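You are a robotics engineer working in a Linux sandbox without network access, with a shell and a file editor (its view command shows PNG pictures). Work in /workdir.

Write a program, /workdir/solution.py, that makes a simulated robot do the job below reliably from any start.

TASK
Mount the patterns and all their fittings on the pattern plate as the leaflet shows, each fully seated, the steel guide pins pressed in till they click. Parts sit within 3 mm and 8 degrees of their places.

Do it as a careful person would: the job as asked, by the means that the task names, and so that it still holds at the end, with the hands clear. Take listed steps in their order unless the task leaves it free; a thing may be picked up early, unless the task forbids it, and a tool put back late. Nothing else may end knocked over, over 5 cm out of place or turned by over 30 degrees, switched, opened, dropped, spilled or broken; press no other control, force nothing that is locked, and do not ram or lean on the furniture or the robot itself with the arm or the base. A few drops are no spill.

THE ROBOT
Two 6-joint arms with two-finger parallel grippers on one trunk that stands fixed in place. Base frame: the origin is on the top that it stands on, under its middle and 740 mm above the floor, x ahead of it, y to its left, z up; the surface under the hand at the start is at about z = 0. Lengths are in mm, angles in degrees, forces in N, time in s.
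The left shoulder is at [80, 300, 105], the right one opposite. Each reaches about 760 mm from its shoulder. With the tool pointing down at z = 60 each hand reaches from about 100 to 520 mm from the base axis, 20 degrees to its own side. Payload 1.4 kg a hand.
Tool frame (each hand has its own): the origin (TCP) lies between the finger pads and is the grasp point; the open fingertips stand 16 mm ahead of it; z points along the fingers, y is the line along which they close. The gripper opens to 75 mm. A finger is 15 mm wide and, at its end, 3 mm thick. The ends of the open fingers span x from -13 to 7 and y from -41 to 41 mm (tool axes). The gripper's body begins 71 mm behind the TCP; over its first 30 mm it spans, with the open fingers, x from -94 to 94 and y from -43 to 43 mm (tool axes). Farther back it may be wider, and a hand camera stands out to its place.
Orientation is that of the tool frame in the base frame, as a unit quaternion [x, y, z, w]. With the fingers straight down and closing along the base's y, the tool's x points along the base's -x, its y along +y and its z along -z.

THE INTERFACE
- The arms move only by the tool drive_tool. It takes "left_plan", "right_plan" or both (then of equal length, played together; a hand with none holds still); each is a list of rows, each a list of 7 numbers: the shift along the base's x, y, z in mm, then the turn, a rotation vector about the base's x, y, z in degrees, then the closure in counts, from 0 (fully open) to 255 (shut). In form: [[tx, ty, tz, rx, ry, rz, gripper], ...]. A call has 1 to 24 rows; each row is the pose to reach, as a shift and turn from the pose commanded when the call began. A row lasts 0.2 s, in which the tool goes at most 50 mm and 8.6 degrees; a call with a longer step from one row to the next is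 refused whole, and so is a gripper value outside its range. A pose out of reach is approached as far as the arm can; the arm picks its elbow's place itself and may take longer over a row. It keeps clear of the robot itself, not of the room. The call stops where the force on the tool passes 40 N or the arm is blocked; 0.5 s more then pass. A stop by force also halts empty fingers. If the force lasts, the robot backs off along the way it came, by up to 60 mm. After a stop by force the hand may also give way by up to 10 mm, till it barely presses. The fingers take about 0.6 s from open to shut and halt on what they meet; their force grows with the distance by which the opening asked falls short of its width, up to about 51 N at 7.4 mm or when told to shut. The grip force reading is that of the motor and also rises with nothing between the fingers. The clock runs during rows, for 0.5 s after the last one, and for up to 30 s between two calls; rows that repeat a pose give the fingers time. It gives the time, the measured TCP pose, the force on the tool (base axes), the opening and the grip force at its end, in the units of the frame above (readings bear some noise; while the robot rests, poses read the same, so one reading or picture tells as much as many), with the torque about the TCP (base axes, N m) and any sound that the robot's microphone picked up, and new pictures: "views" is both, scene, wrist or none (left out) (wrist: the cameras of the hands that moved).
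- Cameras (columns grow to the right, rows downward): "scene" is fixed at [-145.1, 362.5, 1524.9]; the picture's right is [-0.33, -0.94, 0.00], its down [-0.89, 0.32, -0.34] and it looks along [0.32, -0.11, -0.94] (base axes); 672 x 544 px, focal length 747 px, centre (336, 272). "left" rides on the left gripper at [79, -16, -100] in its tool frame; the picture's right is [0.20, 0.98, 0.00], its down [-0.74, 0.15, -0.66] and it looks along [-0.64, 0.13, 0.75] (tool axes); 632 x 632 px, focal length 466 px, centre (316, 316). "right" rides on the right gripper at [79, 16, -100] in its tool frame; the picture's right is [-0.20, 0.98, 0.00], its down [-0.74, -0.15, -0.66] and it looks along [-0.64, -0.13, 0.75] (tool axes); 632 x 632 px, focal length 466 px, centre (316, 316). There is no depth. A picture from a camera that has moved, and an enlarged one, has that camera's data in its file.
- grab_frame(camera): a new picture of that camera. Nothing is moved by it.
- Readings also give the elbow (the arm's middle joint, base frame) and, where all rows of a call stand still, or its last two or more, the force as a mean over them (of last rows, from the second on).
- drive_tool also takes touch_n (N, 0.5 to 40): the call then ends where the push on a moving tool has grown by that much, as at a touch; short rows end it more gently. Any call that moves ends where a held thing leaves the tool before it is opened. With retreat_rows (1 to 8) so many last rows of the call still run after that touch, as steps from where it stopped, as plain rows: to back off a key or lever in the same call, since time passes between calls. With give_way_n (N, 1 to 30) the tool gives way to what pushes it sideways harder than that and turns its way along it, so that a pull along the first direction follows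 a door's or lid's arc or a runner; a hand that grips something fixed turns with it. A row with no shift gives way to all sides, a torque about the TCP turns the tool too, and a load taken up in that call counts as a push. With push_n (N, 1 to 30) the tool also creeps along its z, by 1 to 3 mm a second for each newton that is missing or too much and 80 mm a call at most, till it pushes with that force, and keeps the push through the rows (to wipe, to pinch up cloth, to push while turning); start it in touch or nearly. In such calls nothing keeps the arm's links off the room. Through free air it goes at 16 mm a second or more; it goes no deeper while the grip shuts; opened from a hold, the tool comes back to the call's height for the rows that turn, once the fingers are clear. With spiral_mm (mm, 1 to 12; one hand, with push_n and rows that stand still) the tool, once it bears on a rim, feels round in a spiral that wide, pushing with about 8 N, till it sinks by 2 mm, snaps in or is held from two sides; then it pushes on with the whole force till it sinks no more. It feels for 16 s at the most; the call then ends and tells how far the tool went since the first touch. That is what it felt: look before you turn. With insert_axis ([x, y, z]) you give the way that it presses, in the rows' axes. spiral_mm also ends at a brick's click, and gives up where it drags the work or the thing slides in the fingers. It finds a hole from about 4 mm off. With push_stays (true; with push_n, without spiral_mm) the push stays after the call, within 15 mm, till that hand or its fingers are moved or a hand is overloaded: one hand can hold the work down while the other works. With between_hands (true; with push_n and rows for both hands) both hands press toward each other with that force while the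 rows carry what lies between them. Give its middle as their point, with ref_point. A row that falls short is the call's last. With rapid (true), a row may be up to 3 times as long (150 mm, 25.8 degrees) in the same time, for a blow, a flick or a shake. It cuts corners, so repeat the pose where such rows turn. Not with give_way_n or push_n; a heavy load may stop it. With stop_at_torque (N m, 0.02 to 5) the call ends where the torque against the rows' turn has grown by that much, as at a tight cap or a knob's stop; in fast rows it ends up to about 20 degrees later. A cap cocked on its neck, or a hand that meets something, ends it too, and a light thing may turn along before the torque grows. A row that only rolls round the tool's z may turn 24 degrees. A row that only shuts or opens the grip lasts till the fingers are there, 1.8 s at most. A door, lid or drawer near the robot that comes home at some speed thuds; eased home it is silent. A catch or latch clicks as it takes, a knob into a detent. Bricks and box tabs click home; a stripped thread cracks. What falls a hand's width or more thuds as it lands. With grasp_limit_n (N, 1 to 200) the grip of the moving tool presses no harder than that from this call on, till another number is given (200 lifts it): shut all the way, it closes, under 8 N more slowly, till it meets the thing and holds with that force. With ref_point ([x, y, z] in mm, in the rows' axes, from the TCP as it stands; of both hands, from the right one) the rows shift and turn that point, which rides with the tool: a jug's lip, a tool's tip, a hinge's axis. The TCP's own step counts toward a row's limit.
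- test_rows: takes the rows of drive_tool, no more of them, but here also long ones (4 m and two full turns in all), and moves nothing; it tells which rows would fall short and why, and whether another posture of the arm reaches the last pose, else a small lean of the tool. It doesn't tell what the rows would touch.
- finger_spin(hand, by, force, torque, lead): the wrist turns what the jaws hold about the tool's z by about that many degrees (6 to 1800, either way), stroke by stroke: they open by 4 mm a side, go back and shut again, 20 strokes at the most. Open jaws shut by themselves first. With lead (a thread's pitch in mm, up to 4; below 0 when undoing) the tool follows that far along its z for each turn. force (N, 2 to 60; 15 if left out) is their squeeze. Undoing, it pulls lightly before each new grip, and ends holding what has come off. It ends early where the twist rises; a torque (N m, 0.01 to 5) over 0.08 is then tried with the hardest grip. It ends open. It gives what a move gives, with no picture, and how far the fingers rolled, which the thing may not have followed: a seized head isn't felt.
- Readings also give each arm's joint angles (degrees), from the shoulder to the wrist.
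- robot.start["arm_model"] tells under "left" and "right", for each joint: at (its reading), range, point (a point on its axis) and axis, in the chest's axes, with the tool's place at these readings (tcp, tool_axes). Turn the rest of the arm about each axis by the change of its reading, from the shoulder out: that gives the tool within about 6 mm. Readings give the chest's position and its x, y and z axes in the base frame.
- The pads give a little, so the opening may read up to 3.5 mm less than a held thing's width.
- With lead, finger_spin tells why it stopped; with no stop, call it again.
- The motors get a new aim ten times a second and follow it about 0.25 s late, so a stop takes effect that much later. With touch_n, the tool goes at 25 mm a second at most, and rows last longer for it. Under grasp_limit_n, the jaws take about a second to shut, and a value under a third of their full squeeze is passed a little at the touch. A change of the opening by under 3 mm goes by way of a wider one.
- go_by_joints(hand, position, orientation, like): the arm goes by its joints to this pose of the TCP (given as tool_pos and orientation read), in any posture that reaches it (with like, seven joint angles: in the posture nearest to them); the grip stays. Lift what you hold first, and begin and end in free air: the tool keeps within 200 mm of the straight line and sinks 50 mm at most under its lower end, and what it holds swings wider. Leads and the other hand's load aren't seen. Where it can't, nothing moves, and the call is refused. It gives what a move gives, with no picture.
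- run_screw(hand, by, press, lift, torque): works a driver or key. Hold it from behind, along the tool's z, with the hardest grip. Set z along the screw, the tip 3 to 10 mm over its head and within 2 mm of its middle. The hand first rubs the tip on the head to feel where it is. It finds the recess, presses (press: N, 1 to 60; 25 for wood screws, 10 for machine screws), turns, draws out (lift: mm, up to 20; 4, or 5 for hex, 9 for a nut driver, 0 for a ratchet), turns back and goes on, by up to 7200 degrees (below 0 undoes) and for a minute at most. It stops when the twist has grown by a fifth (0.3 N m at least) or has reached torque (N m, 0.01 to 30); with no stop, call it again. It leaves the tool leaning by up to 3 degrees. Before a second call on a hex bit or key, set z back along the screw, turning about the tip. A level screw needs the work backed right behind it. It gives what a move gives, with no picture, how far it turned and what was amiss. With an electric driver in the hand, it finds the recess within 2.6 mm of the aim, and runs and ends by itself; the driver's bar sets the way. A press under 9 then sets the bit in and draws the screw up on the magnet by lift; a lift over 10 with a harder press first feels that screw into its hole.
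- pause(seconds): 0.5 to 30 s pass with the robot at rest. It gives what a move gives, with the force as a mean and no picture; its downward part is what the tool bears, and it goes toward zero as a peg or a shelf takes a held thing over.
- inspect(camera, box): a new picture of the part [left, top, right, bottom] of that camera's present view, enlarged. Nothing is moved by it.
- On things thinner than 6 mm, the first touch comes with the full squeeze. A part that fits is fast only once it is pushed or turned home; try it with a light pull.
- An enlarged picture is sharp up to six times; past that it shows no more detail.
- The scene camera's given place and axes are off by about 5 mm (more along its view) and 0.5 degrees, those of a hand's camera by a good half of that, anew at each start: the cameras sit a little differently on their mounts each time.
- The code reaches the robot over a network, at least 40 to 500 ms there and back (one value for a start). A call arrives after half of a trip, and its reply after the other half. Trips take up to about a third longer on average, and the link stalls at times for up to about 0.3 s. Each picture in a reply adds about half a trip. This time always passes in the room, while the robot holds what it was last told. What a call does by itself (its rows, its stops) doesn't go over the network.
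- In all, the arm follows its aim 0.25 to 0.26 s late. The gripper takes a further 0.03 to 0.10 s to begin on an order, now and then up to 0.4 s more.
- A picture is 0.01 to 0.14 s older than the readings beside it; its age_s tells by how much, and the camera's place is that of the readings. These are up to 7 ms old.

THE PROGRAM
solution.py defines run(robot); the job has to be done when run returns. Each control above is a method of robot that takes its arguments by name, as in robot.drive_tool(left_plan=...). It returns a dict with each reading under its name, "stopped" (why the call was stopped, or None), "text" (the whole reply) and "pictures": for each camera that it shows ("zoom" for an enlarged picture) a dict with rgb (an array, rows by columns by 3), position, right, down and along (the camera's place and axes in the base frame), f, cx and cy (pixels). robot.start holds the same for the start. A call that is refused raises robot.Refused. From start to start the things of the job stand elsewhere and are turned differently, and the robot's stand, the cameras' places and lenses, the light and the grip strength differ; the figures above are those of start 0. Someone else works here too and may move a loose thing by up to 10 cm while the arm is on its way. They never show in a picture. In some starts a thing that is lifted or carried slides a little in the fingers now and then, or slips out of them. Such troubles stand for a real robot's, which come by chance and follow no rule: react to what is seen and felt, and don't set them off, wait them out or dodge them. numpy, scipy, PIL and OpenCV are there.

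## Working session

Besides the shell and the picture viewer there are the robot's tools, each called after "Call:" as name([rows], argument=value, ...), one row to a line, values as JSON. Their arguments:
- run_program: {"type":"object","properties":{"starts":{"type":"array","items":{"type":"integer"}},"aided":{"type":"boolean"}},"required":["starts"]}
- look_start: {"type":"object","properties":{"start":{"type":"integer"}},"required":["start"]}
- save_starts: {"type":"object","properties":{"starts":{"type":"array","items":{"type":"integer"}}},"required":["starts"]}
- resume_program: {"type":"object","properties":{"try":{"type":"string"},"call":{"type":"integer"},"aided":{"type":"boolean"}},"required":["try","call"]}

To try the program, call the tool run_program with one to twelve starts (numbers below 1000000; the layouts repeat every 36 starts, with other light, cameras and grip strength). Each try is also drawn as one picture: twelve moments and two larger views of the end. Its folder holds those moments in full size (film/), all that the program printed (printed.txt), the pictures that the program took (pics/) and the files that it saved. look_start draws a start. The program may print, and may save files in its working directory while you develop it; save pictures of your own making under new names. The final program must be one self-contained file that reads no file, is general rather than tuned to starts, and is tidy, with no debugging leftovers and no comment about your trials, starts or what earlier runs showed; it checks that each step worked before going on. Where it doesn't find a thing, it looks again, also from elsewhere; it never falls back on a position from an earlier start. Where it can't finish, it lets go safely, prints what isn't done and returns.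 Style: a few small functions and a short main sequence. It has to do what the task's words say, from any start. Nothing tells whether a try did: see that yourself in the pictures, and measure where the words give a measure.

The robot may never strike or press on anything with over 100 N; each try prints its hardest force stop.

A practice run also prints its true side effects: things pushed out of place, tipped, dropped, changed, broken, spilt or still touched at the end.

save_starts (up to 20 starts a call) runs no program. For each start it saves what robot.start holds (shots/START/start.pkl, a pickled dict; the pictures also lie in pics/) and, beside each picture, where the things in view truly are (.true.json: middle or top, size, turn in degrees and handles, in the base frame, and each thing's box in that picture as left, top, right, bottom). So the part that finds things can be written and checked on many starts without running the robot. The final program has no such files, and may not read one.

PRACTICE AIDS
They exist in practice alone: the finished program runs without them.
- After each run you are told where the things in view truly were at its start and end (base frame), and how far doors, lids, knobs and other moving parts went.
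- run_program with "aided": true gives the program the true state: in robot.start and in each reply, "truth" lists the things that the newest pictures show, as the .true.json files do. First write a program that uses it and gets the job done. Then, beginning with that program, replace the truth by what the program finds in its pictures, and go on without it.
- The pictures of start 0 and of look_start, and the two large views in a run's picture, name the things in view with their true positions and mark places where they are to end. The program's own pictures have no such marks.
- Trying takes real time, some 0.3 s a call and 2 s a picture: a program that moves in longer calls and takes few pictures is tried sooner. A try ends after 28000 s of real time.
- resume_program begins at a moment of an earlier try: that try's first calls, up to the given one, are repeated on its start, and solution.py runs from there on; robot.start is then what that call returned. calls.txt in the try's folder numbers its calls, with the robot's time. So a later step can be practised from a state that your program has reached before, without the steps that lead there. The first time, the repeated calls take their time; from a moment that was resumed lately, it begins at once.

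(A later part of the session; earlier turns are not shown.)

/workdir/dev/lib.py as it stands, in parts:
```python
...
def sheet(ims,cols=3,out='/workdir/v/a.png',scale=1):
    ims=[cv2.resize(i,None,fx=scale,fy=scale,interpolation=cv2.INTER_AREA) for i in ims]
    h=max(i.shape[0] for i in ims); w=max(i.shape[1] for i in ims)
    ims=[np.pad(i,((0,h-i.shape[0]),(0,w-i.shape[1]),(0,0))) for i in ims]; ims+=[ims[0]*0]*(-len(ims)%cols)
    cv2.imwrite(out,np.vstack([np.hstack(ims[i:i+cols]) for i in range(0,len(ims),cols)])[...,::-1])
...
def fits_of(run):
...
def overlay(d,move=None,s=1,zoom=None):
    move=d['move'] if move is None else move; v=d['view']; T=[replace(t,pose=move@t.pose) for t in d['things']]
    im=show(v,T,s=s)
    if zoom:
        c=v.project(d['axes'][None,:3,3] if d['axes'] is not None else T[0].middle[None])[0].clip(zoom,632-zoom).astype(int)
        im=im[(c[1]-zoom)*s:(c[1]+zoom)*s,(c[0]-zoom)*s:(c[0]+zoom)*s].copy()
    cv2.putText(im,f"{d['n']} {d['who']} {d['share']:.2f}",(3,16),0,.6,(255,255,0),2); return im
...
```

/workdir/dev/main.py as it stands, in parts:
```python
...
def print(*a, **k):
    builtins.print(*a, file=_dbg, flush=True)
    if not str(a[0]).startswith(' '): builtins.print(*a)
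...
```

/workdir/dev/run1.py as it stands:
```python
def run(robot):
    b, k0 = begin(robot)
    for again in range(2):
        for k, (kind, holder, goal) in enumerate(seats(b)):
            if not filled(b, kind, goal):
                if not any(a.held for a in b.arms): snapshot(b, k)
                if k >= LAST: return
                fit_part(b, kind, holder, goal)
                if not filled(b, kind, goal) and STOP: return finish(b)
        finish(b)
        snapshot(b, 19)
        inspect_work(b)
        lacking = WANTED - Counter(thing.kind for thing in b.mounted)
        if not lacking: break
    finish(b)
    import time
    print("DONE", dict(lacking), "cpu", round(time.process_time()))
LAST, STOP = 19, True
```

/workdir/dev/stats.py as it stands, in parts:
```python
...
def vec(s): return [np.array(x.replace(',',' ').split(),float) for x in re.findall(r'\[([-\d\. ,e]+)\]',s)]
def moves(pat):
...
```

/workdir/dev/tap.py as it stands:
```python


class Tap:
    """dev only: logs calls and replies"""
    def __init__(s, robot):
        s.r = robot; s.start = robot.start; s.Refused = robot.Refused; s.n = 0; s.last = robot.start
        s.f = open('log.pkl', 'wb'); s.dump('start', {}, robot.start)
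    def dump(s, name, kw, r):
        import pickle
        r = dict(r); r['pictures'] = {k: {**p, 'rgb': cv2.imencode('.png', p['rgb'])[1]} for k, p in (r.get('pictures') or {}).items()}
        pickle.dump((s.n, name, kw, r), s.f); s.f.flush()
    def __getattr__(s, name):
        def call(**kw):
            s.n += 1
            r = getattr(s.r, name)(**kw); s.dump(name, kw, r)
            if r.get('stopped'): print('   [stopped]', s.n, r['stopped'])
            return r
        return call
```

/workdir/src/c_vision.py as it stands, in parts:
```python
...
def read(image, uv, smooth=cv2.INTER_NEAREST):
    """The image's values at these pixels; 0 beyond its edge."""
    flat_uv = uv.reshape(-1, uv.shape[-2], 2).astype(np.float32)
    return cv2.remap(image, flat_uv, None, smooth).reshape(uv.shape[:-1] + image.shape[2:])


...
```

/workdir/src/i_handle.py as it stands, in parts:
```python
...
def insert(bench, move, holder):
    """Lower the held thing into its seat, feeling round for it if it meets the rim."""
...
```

View /workdir/v/a.png

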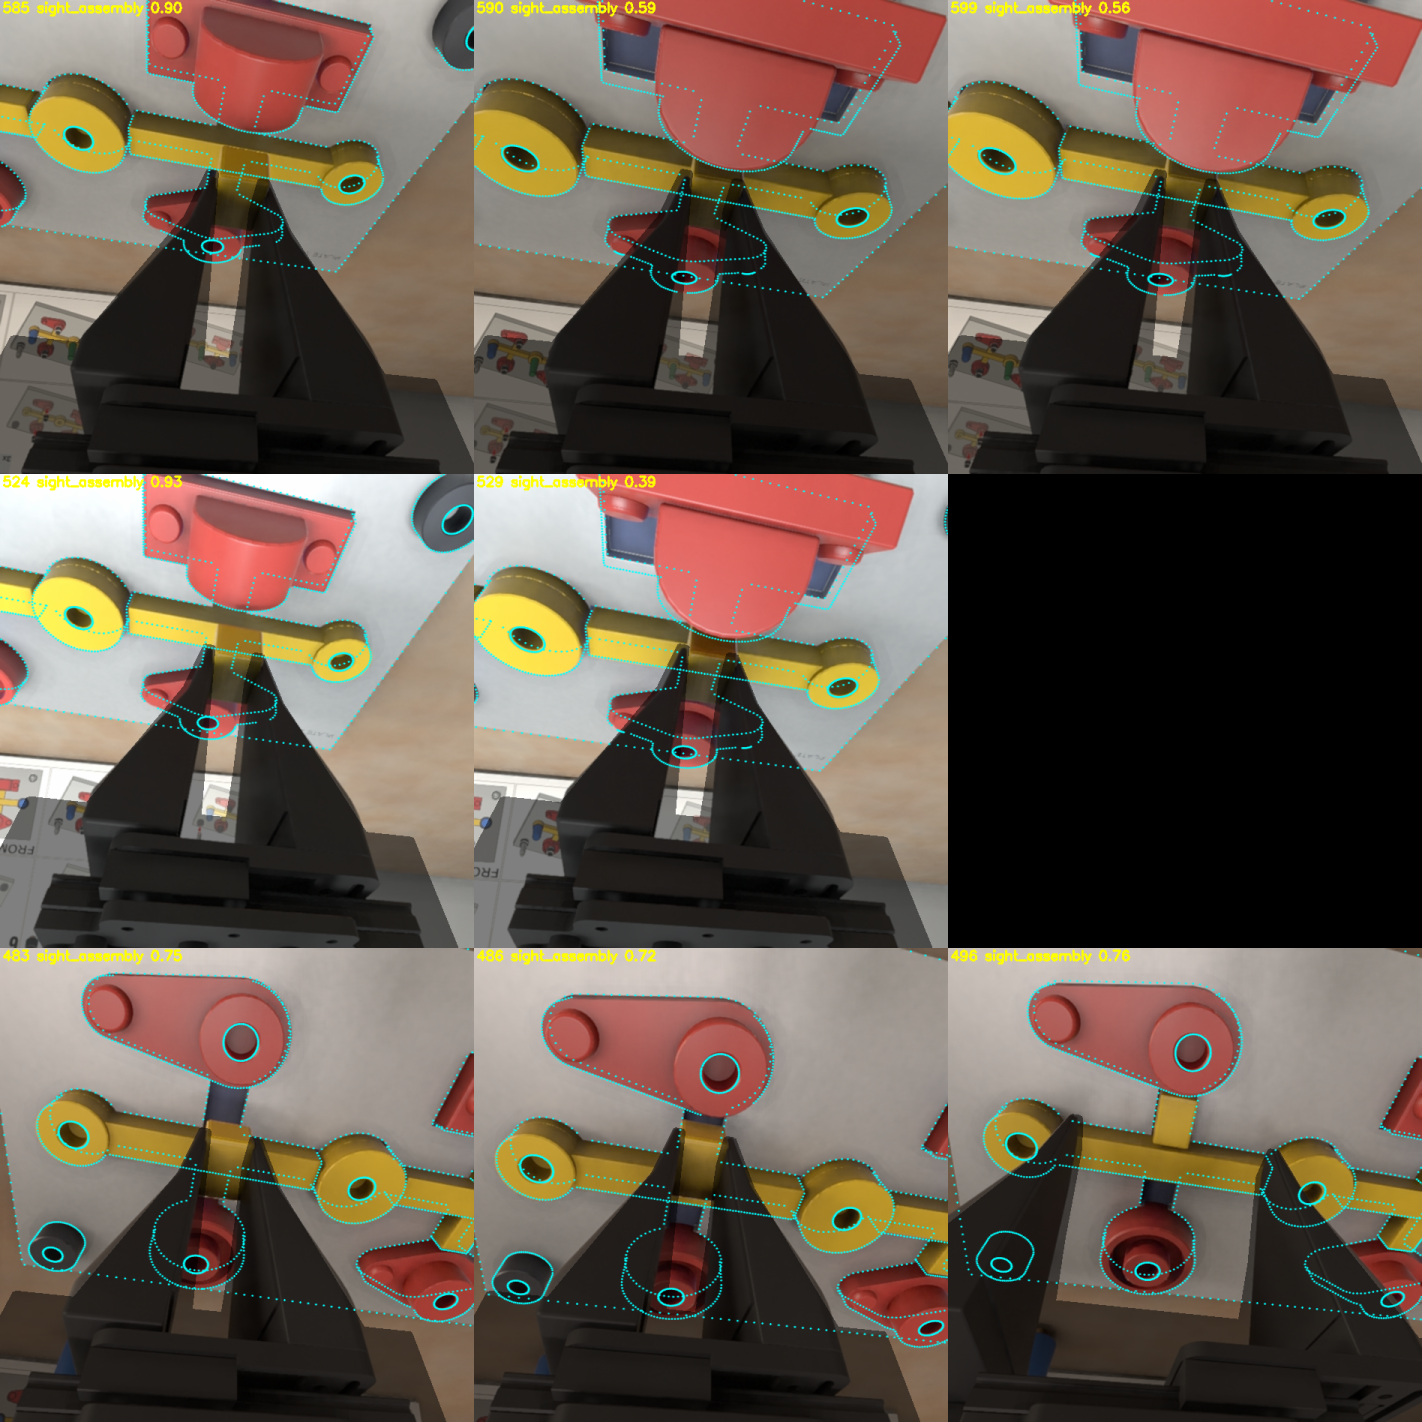

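```bash
cd /workdir; python3 - <<'EOF'
import sys; sys.path.insert(0,'/workdir/dev')
from stats import *
for pat in ('039*','032*'):
  R=collections.defaultdict(list)
  for m in moves(pat):
    L=m['L']
    if L['peck'] and L['check'] and not L['FAILURE']:
        z=vec(L['peck'][-1])[2][2]; R[m['kind']].append((z,vec(L['take'][0])[0][2],vec(L['held'][-1])[0][2],len(L['peck'])))
  print(pat)
  for k,r in R.items():
    r=np.array(r); print(f'  {k:16}',len(r),'final z',r[:,0].mean().round(1),r[:,0].std().round(1),'take z',r[:,1].mean().round(1),'held z',r[:,2].mean().round(1),'pecks',np.bincount(r[:,3].astype(int)), np.sort(r[:,0]) if k=='gate block' else '')
EOF
diff <(grep -A14 '^SHAPES' dev/src_ctx7/b_shapes.py) <(grep -A14 '^SHAPES' src/b_shapes.py); cat dev/shapefit.py dev/resid.py
```

```text
039*
  runner bar       14 final z 0.8 0.7 take z 1.3 held z -0.6 pecks [0 9 2 2 0 0 0 0 0 1] 
  sprue base       8 final z 0.5 1.0 take z 2.6 held z 0.0 pecks [0 6 1 1] 
  flange pattern   8 final z 0.2 0.5 take z 1.0 held z -0.4 pecks [0 7 0 1] 
  wheel pattern    8 final z 0.3 0.4 take z 2.3 held z -0.6 pecks [0 6 2] 
  bearing pattern  8 final z 0.6 0.1 take z 2.6 held z -0.4 pecks [0 5 2 1] 
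  lever pattern    8 final z 0.1 0.5 take z 2.0 held z -0.5 pecks [0 8] 
  gate block       27 final z -1.0 1.2 take z 0.1 held z -0.3 pecks [ 0 17  7  1  0  2] [-2.9 -2.8 -2.3 -2.3 -2.2 -1.9 -1.8 -1.8 -1.7 -1.5 -1.4 -1.4 -1.2 -1.1 -1.  -1.  -0.9 -0.8 -0.8 -0.5 -0.2  0.2  0.6  0.7  0.9  1.   2.1]
  core print       17 final z -0.8 0.9 take z 0.8 held z -1.3 pecks [ 0 15  2] 
  sprue pin        8 final z -0.5 0.6 take z 0.7 held z -0.8 pecks [0 7 1] 
  riser pin        13 final z -0.1 0.5 take z 1.4 held z -1.2 pecks [ 0 13] 
  guide pin        11 final z 4.7 1.3 take z -0.0 held z -1.0 pecks [ 0 11] 
032*
  runner bar       14 final z 0.5 1.3 take z 2.0 held z 0.3 pecks [0 9 2 2 0 0 0 1] 
  sprue base       5 final z 0.7 0.9 take z 2.3 held z -0.2 pecks [0 4 0 1] 
  flange pattern   5 final z -0.9 0.7 take z -0.3 held z -0.0 pecks [0 4 1] 
  wheel pattern    5 final z 0.4 1.6 take z -1.3 held z -2.2 pecks [0 4 0 1] 
  bearing pattern  4 final z -0.1 0.6 take z 1.6 held z -0.3 pecks [0 3 1] 
  lever pattern    4 final z 0.1 0.4 take z 3.3 held z -0.4 pecks [0 4] 
  gate block       16 final z -0.6 1.2 take z -0.5 held z -0.5 pecks [ 0 15  0  1] [-2.4 -2.2 -2.2 -1.7 -1.5 -1.1 -1.1 -1.  -0.5 -0.3 -0.2 -0.2 -0.   0.9  1.4  1.7]
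  core print       10 final z -0.8 0.8 take z 1.2 held z -0.4 pecks [ 0 10] 
  sprue pin        3 final z -0.6 0.8 take z 0.8 held z -0.9 pecks [0 3] 
  riser pin        6 final z -0.2 0.4 take z 0.9 held z -0.9 pecks [0 6] 
  guide pin        6 final z 5.4 1.3 take z 0.7 held z -0.4 pecks [0 5 0 1] 
3,5c3,5
<     "runner bar": Shape("yellow", [slab(box(-8.5, 0, 124, 18, 1.2), 20, 0, 1.5), slab([(53.5, 0, 17)], 23)], (53.5, 23, 7)),
<     "gate block": Shape("yellow", [slab(box(0, 0, 18, 26, 1.2), 18)], None, 180),
<     "flange pattern": Shape("red", [slab([(0, 0, 26), (37, 0, 11), (-37, 0, 11)], 18), slab([(0, 0, 19)], 34, 18),
---
>     "runner bar": Shape("yellow", [slab(box(-8.5, 0, 124, 18, 1.2), 20), slab([(53.5, 0, 17)], 23)], (53.5, 23, 7)),
>     "gate block": Shape("yellow", [slab(box(0, 0, 18, 26, 1.2), 18, 0, 1.4)], None, 180),
>     "flange pattern": Shape("red", [slab([(0, 0, 26), (37, 0, 11), (-37, 0, 11)], 17.7), slab([(0, 0, 19)], 34, 18),
7,8c7,8
<     "wheel pattern": Shape("red", [slab([(0, 0, 28)], 28, 0, 2), slab([(0, 0, 14)], 31, 27)], (0, 31, 7), 0),
<     "bearing pattern": Shape("red", [slab(box(0, 0, 92, 36, 1.2), 16), arch(24, 29.6, 16, 50),
---
>     "wheel pattern": Shape("red", [slab([(0, 0, 28)], 25, 0, 2), slab([(0, 0, 13)], 31, 24)], (0, 31, 7), 0),
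>     "bearing pattern": Shape("red", [slab(box(0, 0, 92, 36, 1.2), 16), arch(24.3, 28.8, 16, 50),
11c11
<                                    slab([(32.5, 0, 8.4)], 24.5, 18)], (-22.5, 31, 7)),
---
>                                    slab([(32.5, 0, 8.2)], 24.5, 18)], (-22.5, 31, 7)),
exec(open('/workdir/dev/lib.py').read())
from collections import defaultdict
D=defaultdict(list)
for run in ['032_start7','031_start0','028_start0','026_start0','038_start12','038_start22','038_start10','038_start6']:
    try:
        for d in fits_of(run):
            if d['who']!='sight_assembly' or d['share']<.7: continue
            v=d['view']; T=[replace(t,pose=d['move']@t.pose) for t in d['things']]
            oth=T+[t for t in d['others'] if t not in d['things']]
            f=fit(v,[t for t in T if t.shape.colour!='red'],(2,2,2,1,1,1),4,T[0].pose,oth)
            if f.count<40: continue
            for t in T: t.pose=f.move@t.pose
            for t in T[3:]:
                if showing(v,t,oth)>.25 and norm(v.local(t.middle))<330 and len(D[t.kind])<40: D[t.kind].append((v,t,oth))
    except Exception as e: print(run,repr(e))
def cost(kind,shape):
    if shape.hole: shape.hole=(shape.hole[0],shape.hole[1],.01)
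    SHAPES[kind]=shape; r=[]
    for v,t,oth in D[kind]:
        f=fit(v,[t],(1,1,.2,.1,.1,1),5,others=oth); u=replace(t,pose=f.move@t.pose)
        rows=edge_pulls(v,u,unhidden(v,t,oth),5,pose(t.middle))
        r.append(np.minimum(abs(rows[:,6]),2)[rows[:,7]>0])
    r=np.concatenate(r); return r.mean()
def tune(kind,make,x0,steps):
    if not D[kind]: return print(kind,"none")
    x=np.array(x0,float); best=cost(kind,make(*x)); print(kind,len(D[kind]),x,round(best,3))
    for scale in (2,1,.5):
        for i in range(len(x)-(kind[0] not in 'gb')):
            for s in (1,-1):
                while True:
                    y=x.copy(); y[i]+=s*scale*steps[i]; c=cost(kind,make(*y))
                    if c<best-.002: x,best=y,c
                    else: break
    print('   ->',x,round(best,3),flush=True); SHAPES[kind]=make(*x)
tune('wheel pattern',lambda h,b,r,hr:Shape('red',[slab([(0,0,28)],h,0,b),slab([(0,0,r)],31,h-1)],(0,31,hr),0),(25,1.5,13,6.7),(1,.5,.5,.3))
tune('flange pattern',lambda h,r,b,r2,h2,hr:Shape("red", [slab([(0, 0, 26), (37, 0, 11), (-37, 0, 11)], h), slab([(0, 0, r)], 34, h,b),slab([(37, 0, r2)], h2, h), slab([(-37, 0, r2)], h2, h)], (0, 34, hr), 180),(18,19,1,7.3,21,7),(.5,.4,.5,.4,.5,.3))
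tune('lever pattern',lambda h,r,b,r2,h2,hr:Shape("red", [slab([(-22.5, 0, 22), (32.5, 0, 12)], h), slab([(-22.5, 0, r)], 31, h,b),slab([(32.5, 0, r2)], h2, h)], (-22.5, 31, hr)),(18,17,1,8.4,24.5,7),(.5,.4,.5,.4,.5,.3))
tune('runner bar',lambda h,b,w,r,b2,hr:Shape("yellow", [slab(box(-8.5, 0, 124, w, 1.2), h, 0, b), slab([(53.5, 0, r)], 23,0,b2)], (53.5, 23, hr)),(20,1.5,18,17,1,7),(.5,.4,.3,.3,.4,.3))
tune('sprue base',lambda r,b,hr:Shape("yellow", [slab([(0, 0, r)], 25,0,b)], (0, 25, hr), 0),(23,1,7),(.3,.4,.3))
tune('gate block',lambda b,c:Shape("yellow", [slab(box(0, 0, 18, 26, c), 18,0,b)], None, 180),(1,1.2),(.3,.3))
tune('bearing pattern',lambda h,r,w,x,r2,h2:Shape("red", [slab(box(0, 0, 92, 36, 1.2), h), arch(r, w, h, 50),slab([(x, 0, r2)], h2, h), slab([(-x, 0, r2)], h2, h)], None, 180),(16,24,29.6,36.6,7,20),(.5,.4,.4,.4,.4,.5))
exec(open('/workdir/dev/lib.py').read())
# mean residual (mm, outward) of recess edge points over many views
acc=[[] for _ in RECESS_EDGE]
for run in [p.split('/')[-2] for p in sorted(glob.glob('/workdir/runs/03*/log.pkl')) if os.path.exists(p.replace('log','fits'))]:
    k=0
    for d in fits_of(run):
        if d['who']!='sight_assembly' or len(d['things'])>5 or d['share']<.8: continue
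        v=d['view']; P=replace(d['things'][0],pose=d['move']@d['things'][0].pose)
        P.pose=fit(v,[P],(2,2,2,1,1,1),4,P.pose,[replace(t,pose=d['move']@t.pose) for t in d['others'] if t.kind!='plate']).move@P.pose
        e=plate_edges(v,P); n=len(RECESS_EDGE); pts=apply(P.pose,e.points); uv=v.project(pts)
        vis=read(unhidden(v,d['things'][0],d['others']),uv)==2
        off,found=edge_offsets(v,uv,e,'blue',4)
        step=((v.project(apply(P.pose,RECESS_EDGE+RECESS_OUTWARD))-uv[:n])*e.outward[:n]).sum(1)
        sight=pts[:n]-v.camera[:3,3]; sight/=norm(sight,axis=1,keepdims=True)
        far=(sight*(RECESS_OUTWARD@P.pose[:3,:3].T)).sum(1)
        for i in np.flatnonzero(vis[:n]&found[:n]&(abs(step)>1.2)): acc[i].append((off[i]/step[i],far[i]))
pickle.dump(acc,open('/tmp/acc.pkl','wb'))
im=np.full((900,1500,3),255,np.uint8)
for p,o,a in zip(RECESS_EDGE,RECESS_OUTWARD,acc):
    c=np.array([750+4*p[0],450-4*p[1]]); cv2.circle(im,tuple(c.astype(int)),1,(0,0,0),-1)
    a=np.array(a).reshape(-1,2)
    for sel,col in ((a[:,1]<-.1,(0,0,255)),(a[:,1]>.1,(255,0,0))):
        if sel.sum()>2:
            m=np.median(a[sel,0]); cv2.line(im,tuple(c.astype(int)),tuple((c+30*m*o[:2]*(1,-1)).astype(int)),col,2 if col[2] else 1)
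cv2.line(im,(20,20),(50,20),(0,0,0),3); cv2.imwrite('/workdir/v/a.png',im)
```

```bash
cd /workdir; python3 - <<'EOF'
exec(open('/workdir/dev/lib.py').read())
ims=[]
for run,lo,hi in (('039_start9',395,415),('039_start9',432,452),('039_start10',574,596)):
    D=[d for d in fits_of(run) if lo<=d['n']<=hi and d['who'] in('approach','sight_held')]
    for d in (D[0],D[1],D[-1]):
        d['axes']=None; ims.append(overlay(d,s=3,zoom=80))
sheet(ims,3)
EOF
```

```text
(no output)
```

View /workdir/v/a.png

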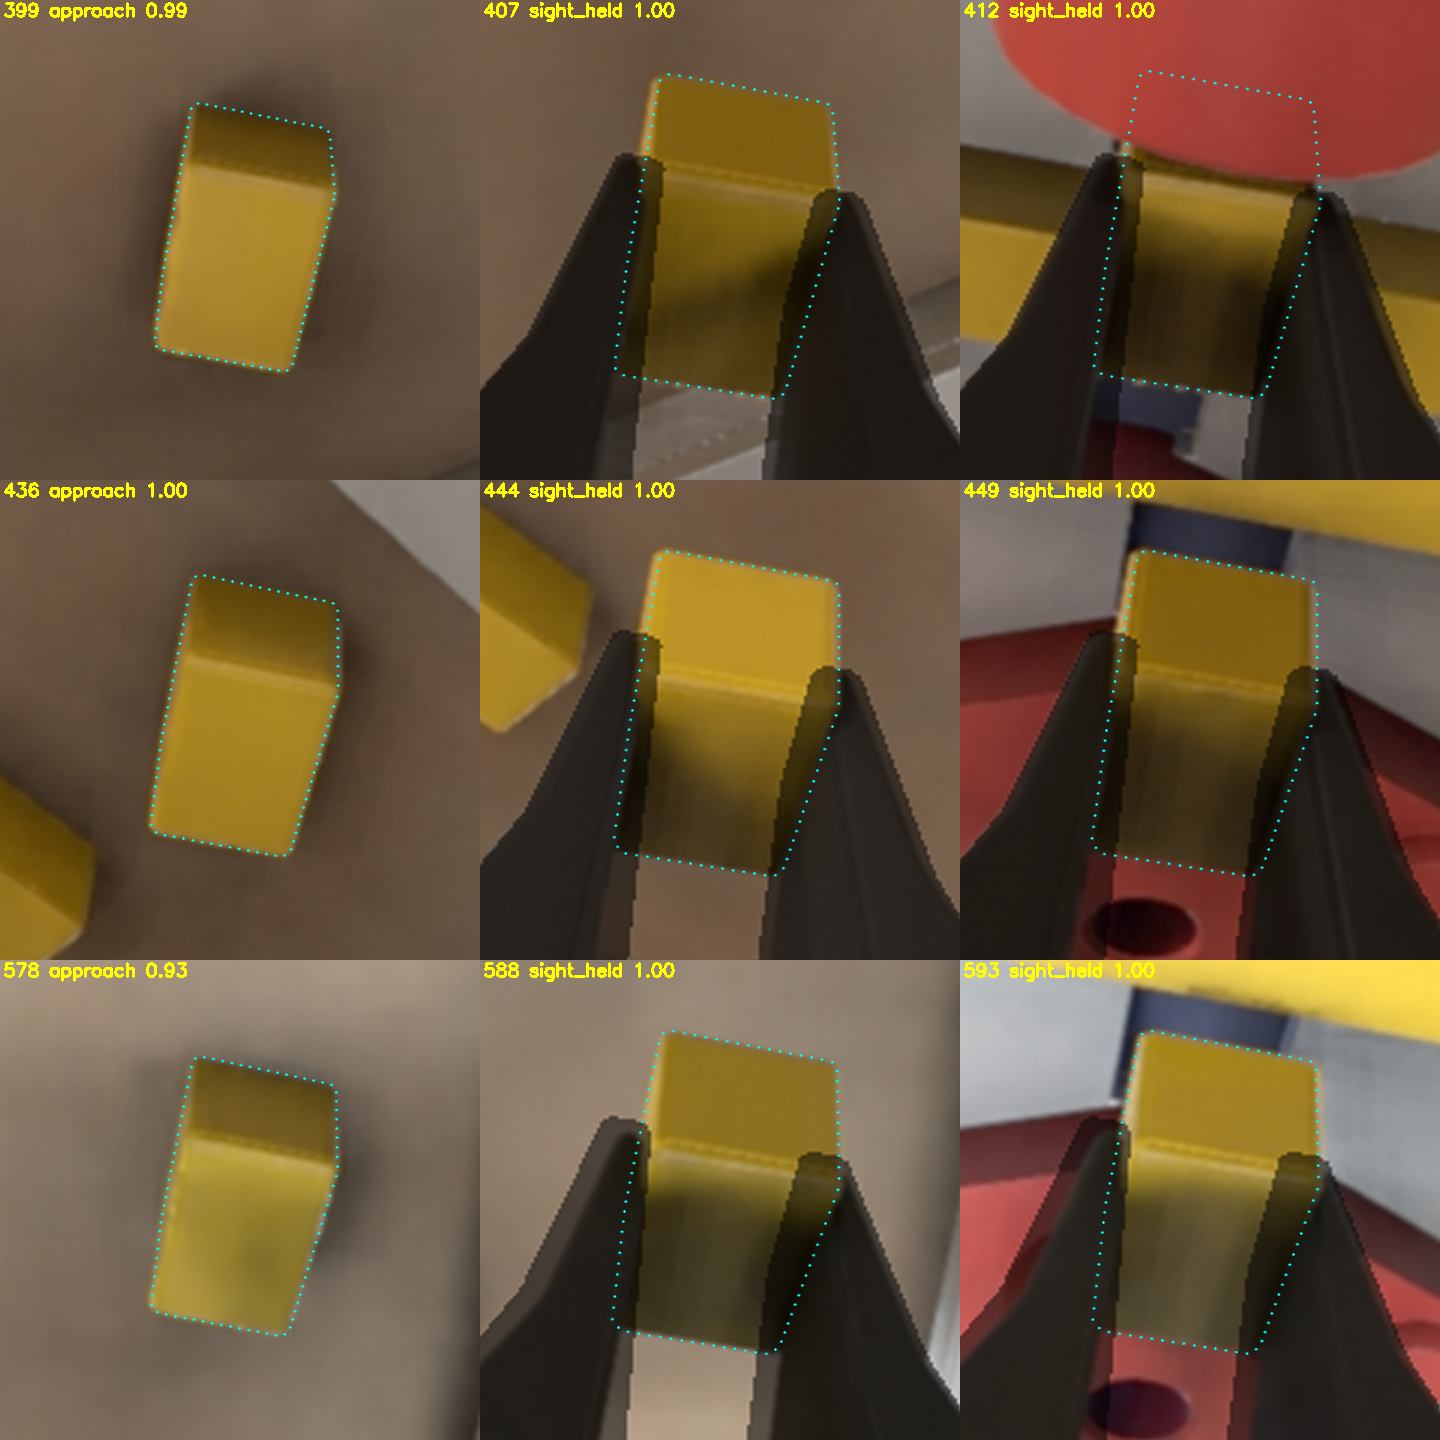

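```bash
cd /workdir; wc -l src/*.py; cat build.sh; ls dev runs | head -100
```

```text
  107 src/a_geom.py
  205 src/b_shapes.py
  259 src/c_vision.py
  226 src/d_arm.py
   99 src/e_room.py
  214 src/f_survey.py
  290 src/g_find.py
  158 src/h_plan.py
  239 src/i_handle.py
  162 src/j_main.py
 1959 total
#!/bin/bash
# build.sh            final;   build.sh dev/run1.py [snapshot file]   dev
cd /workdir
if [ $# = 0 ]; then cat src/*.py | grep -v '#DBG' > solution.py
else cat src/*.py dev/tap.py dev/main.py $1 > solution.py
  if [ -n "$2" ]; then n=$(basename $2 .pkl | sed 's/snap_//'); echo "RESUME = ($n, '$(base64 -w0 $2)')" >> solution.py; fi
fi
python3 -c "import ast;ast.parse(open('solution.py').read())" && wc -l solution.py
dev:
__pycache__
cache.py
cal2.py
calfit.py
cover.py
d.sh
det.py
det2.py
ed.py
exp1.py
exp2.py
fing.py
fits.py
gp.py
gview.py
kin.py
lag.py
lag2.py
lag3.py
lib.py
main.py
mkplanlive.py
near.py
near1.py
near2.py
near3.py
pics.py
plan24.py
planlive.py
plansim.py
plansnap.py
plate0.py
probe.py
probe2.py
probe_fit.py
probe_fit2.py
probe_fit3.py
probe_fit4.py
probe_fit5.py
probe_fit6.py
rec.py
rect.py
resid.py
resid2.py
run1.py
run2.py
run_drop.py
run_near.py
shape.py
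shape2.py
shapefit.py
src_ctx5
src_ctx6
src_ctx7
stats.py
t1.py
tap.py
why.py
x1.py
x2.py
x3.py
zooms.py

runs:
002_start0
004_start0
005_start0
006_start0
007_start0
008_start7
009_start7
010_start0
011_start0
011_start3
011_start7
012_start0
012_start10
012_start21
012_start22
012_start3
012_start4
012_start6
012_start7
013_start0
013_start10
013_start21
013_start22
013_start3
013_start4
013_start6
014_start0
015_start0
016_start0
017_start0
018_start0
019_start0
020_start0
021_start0
022_start0
```

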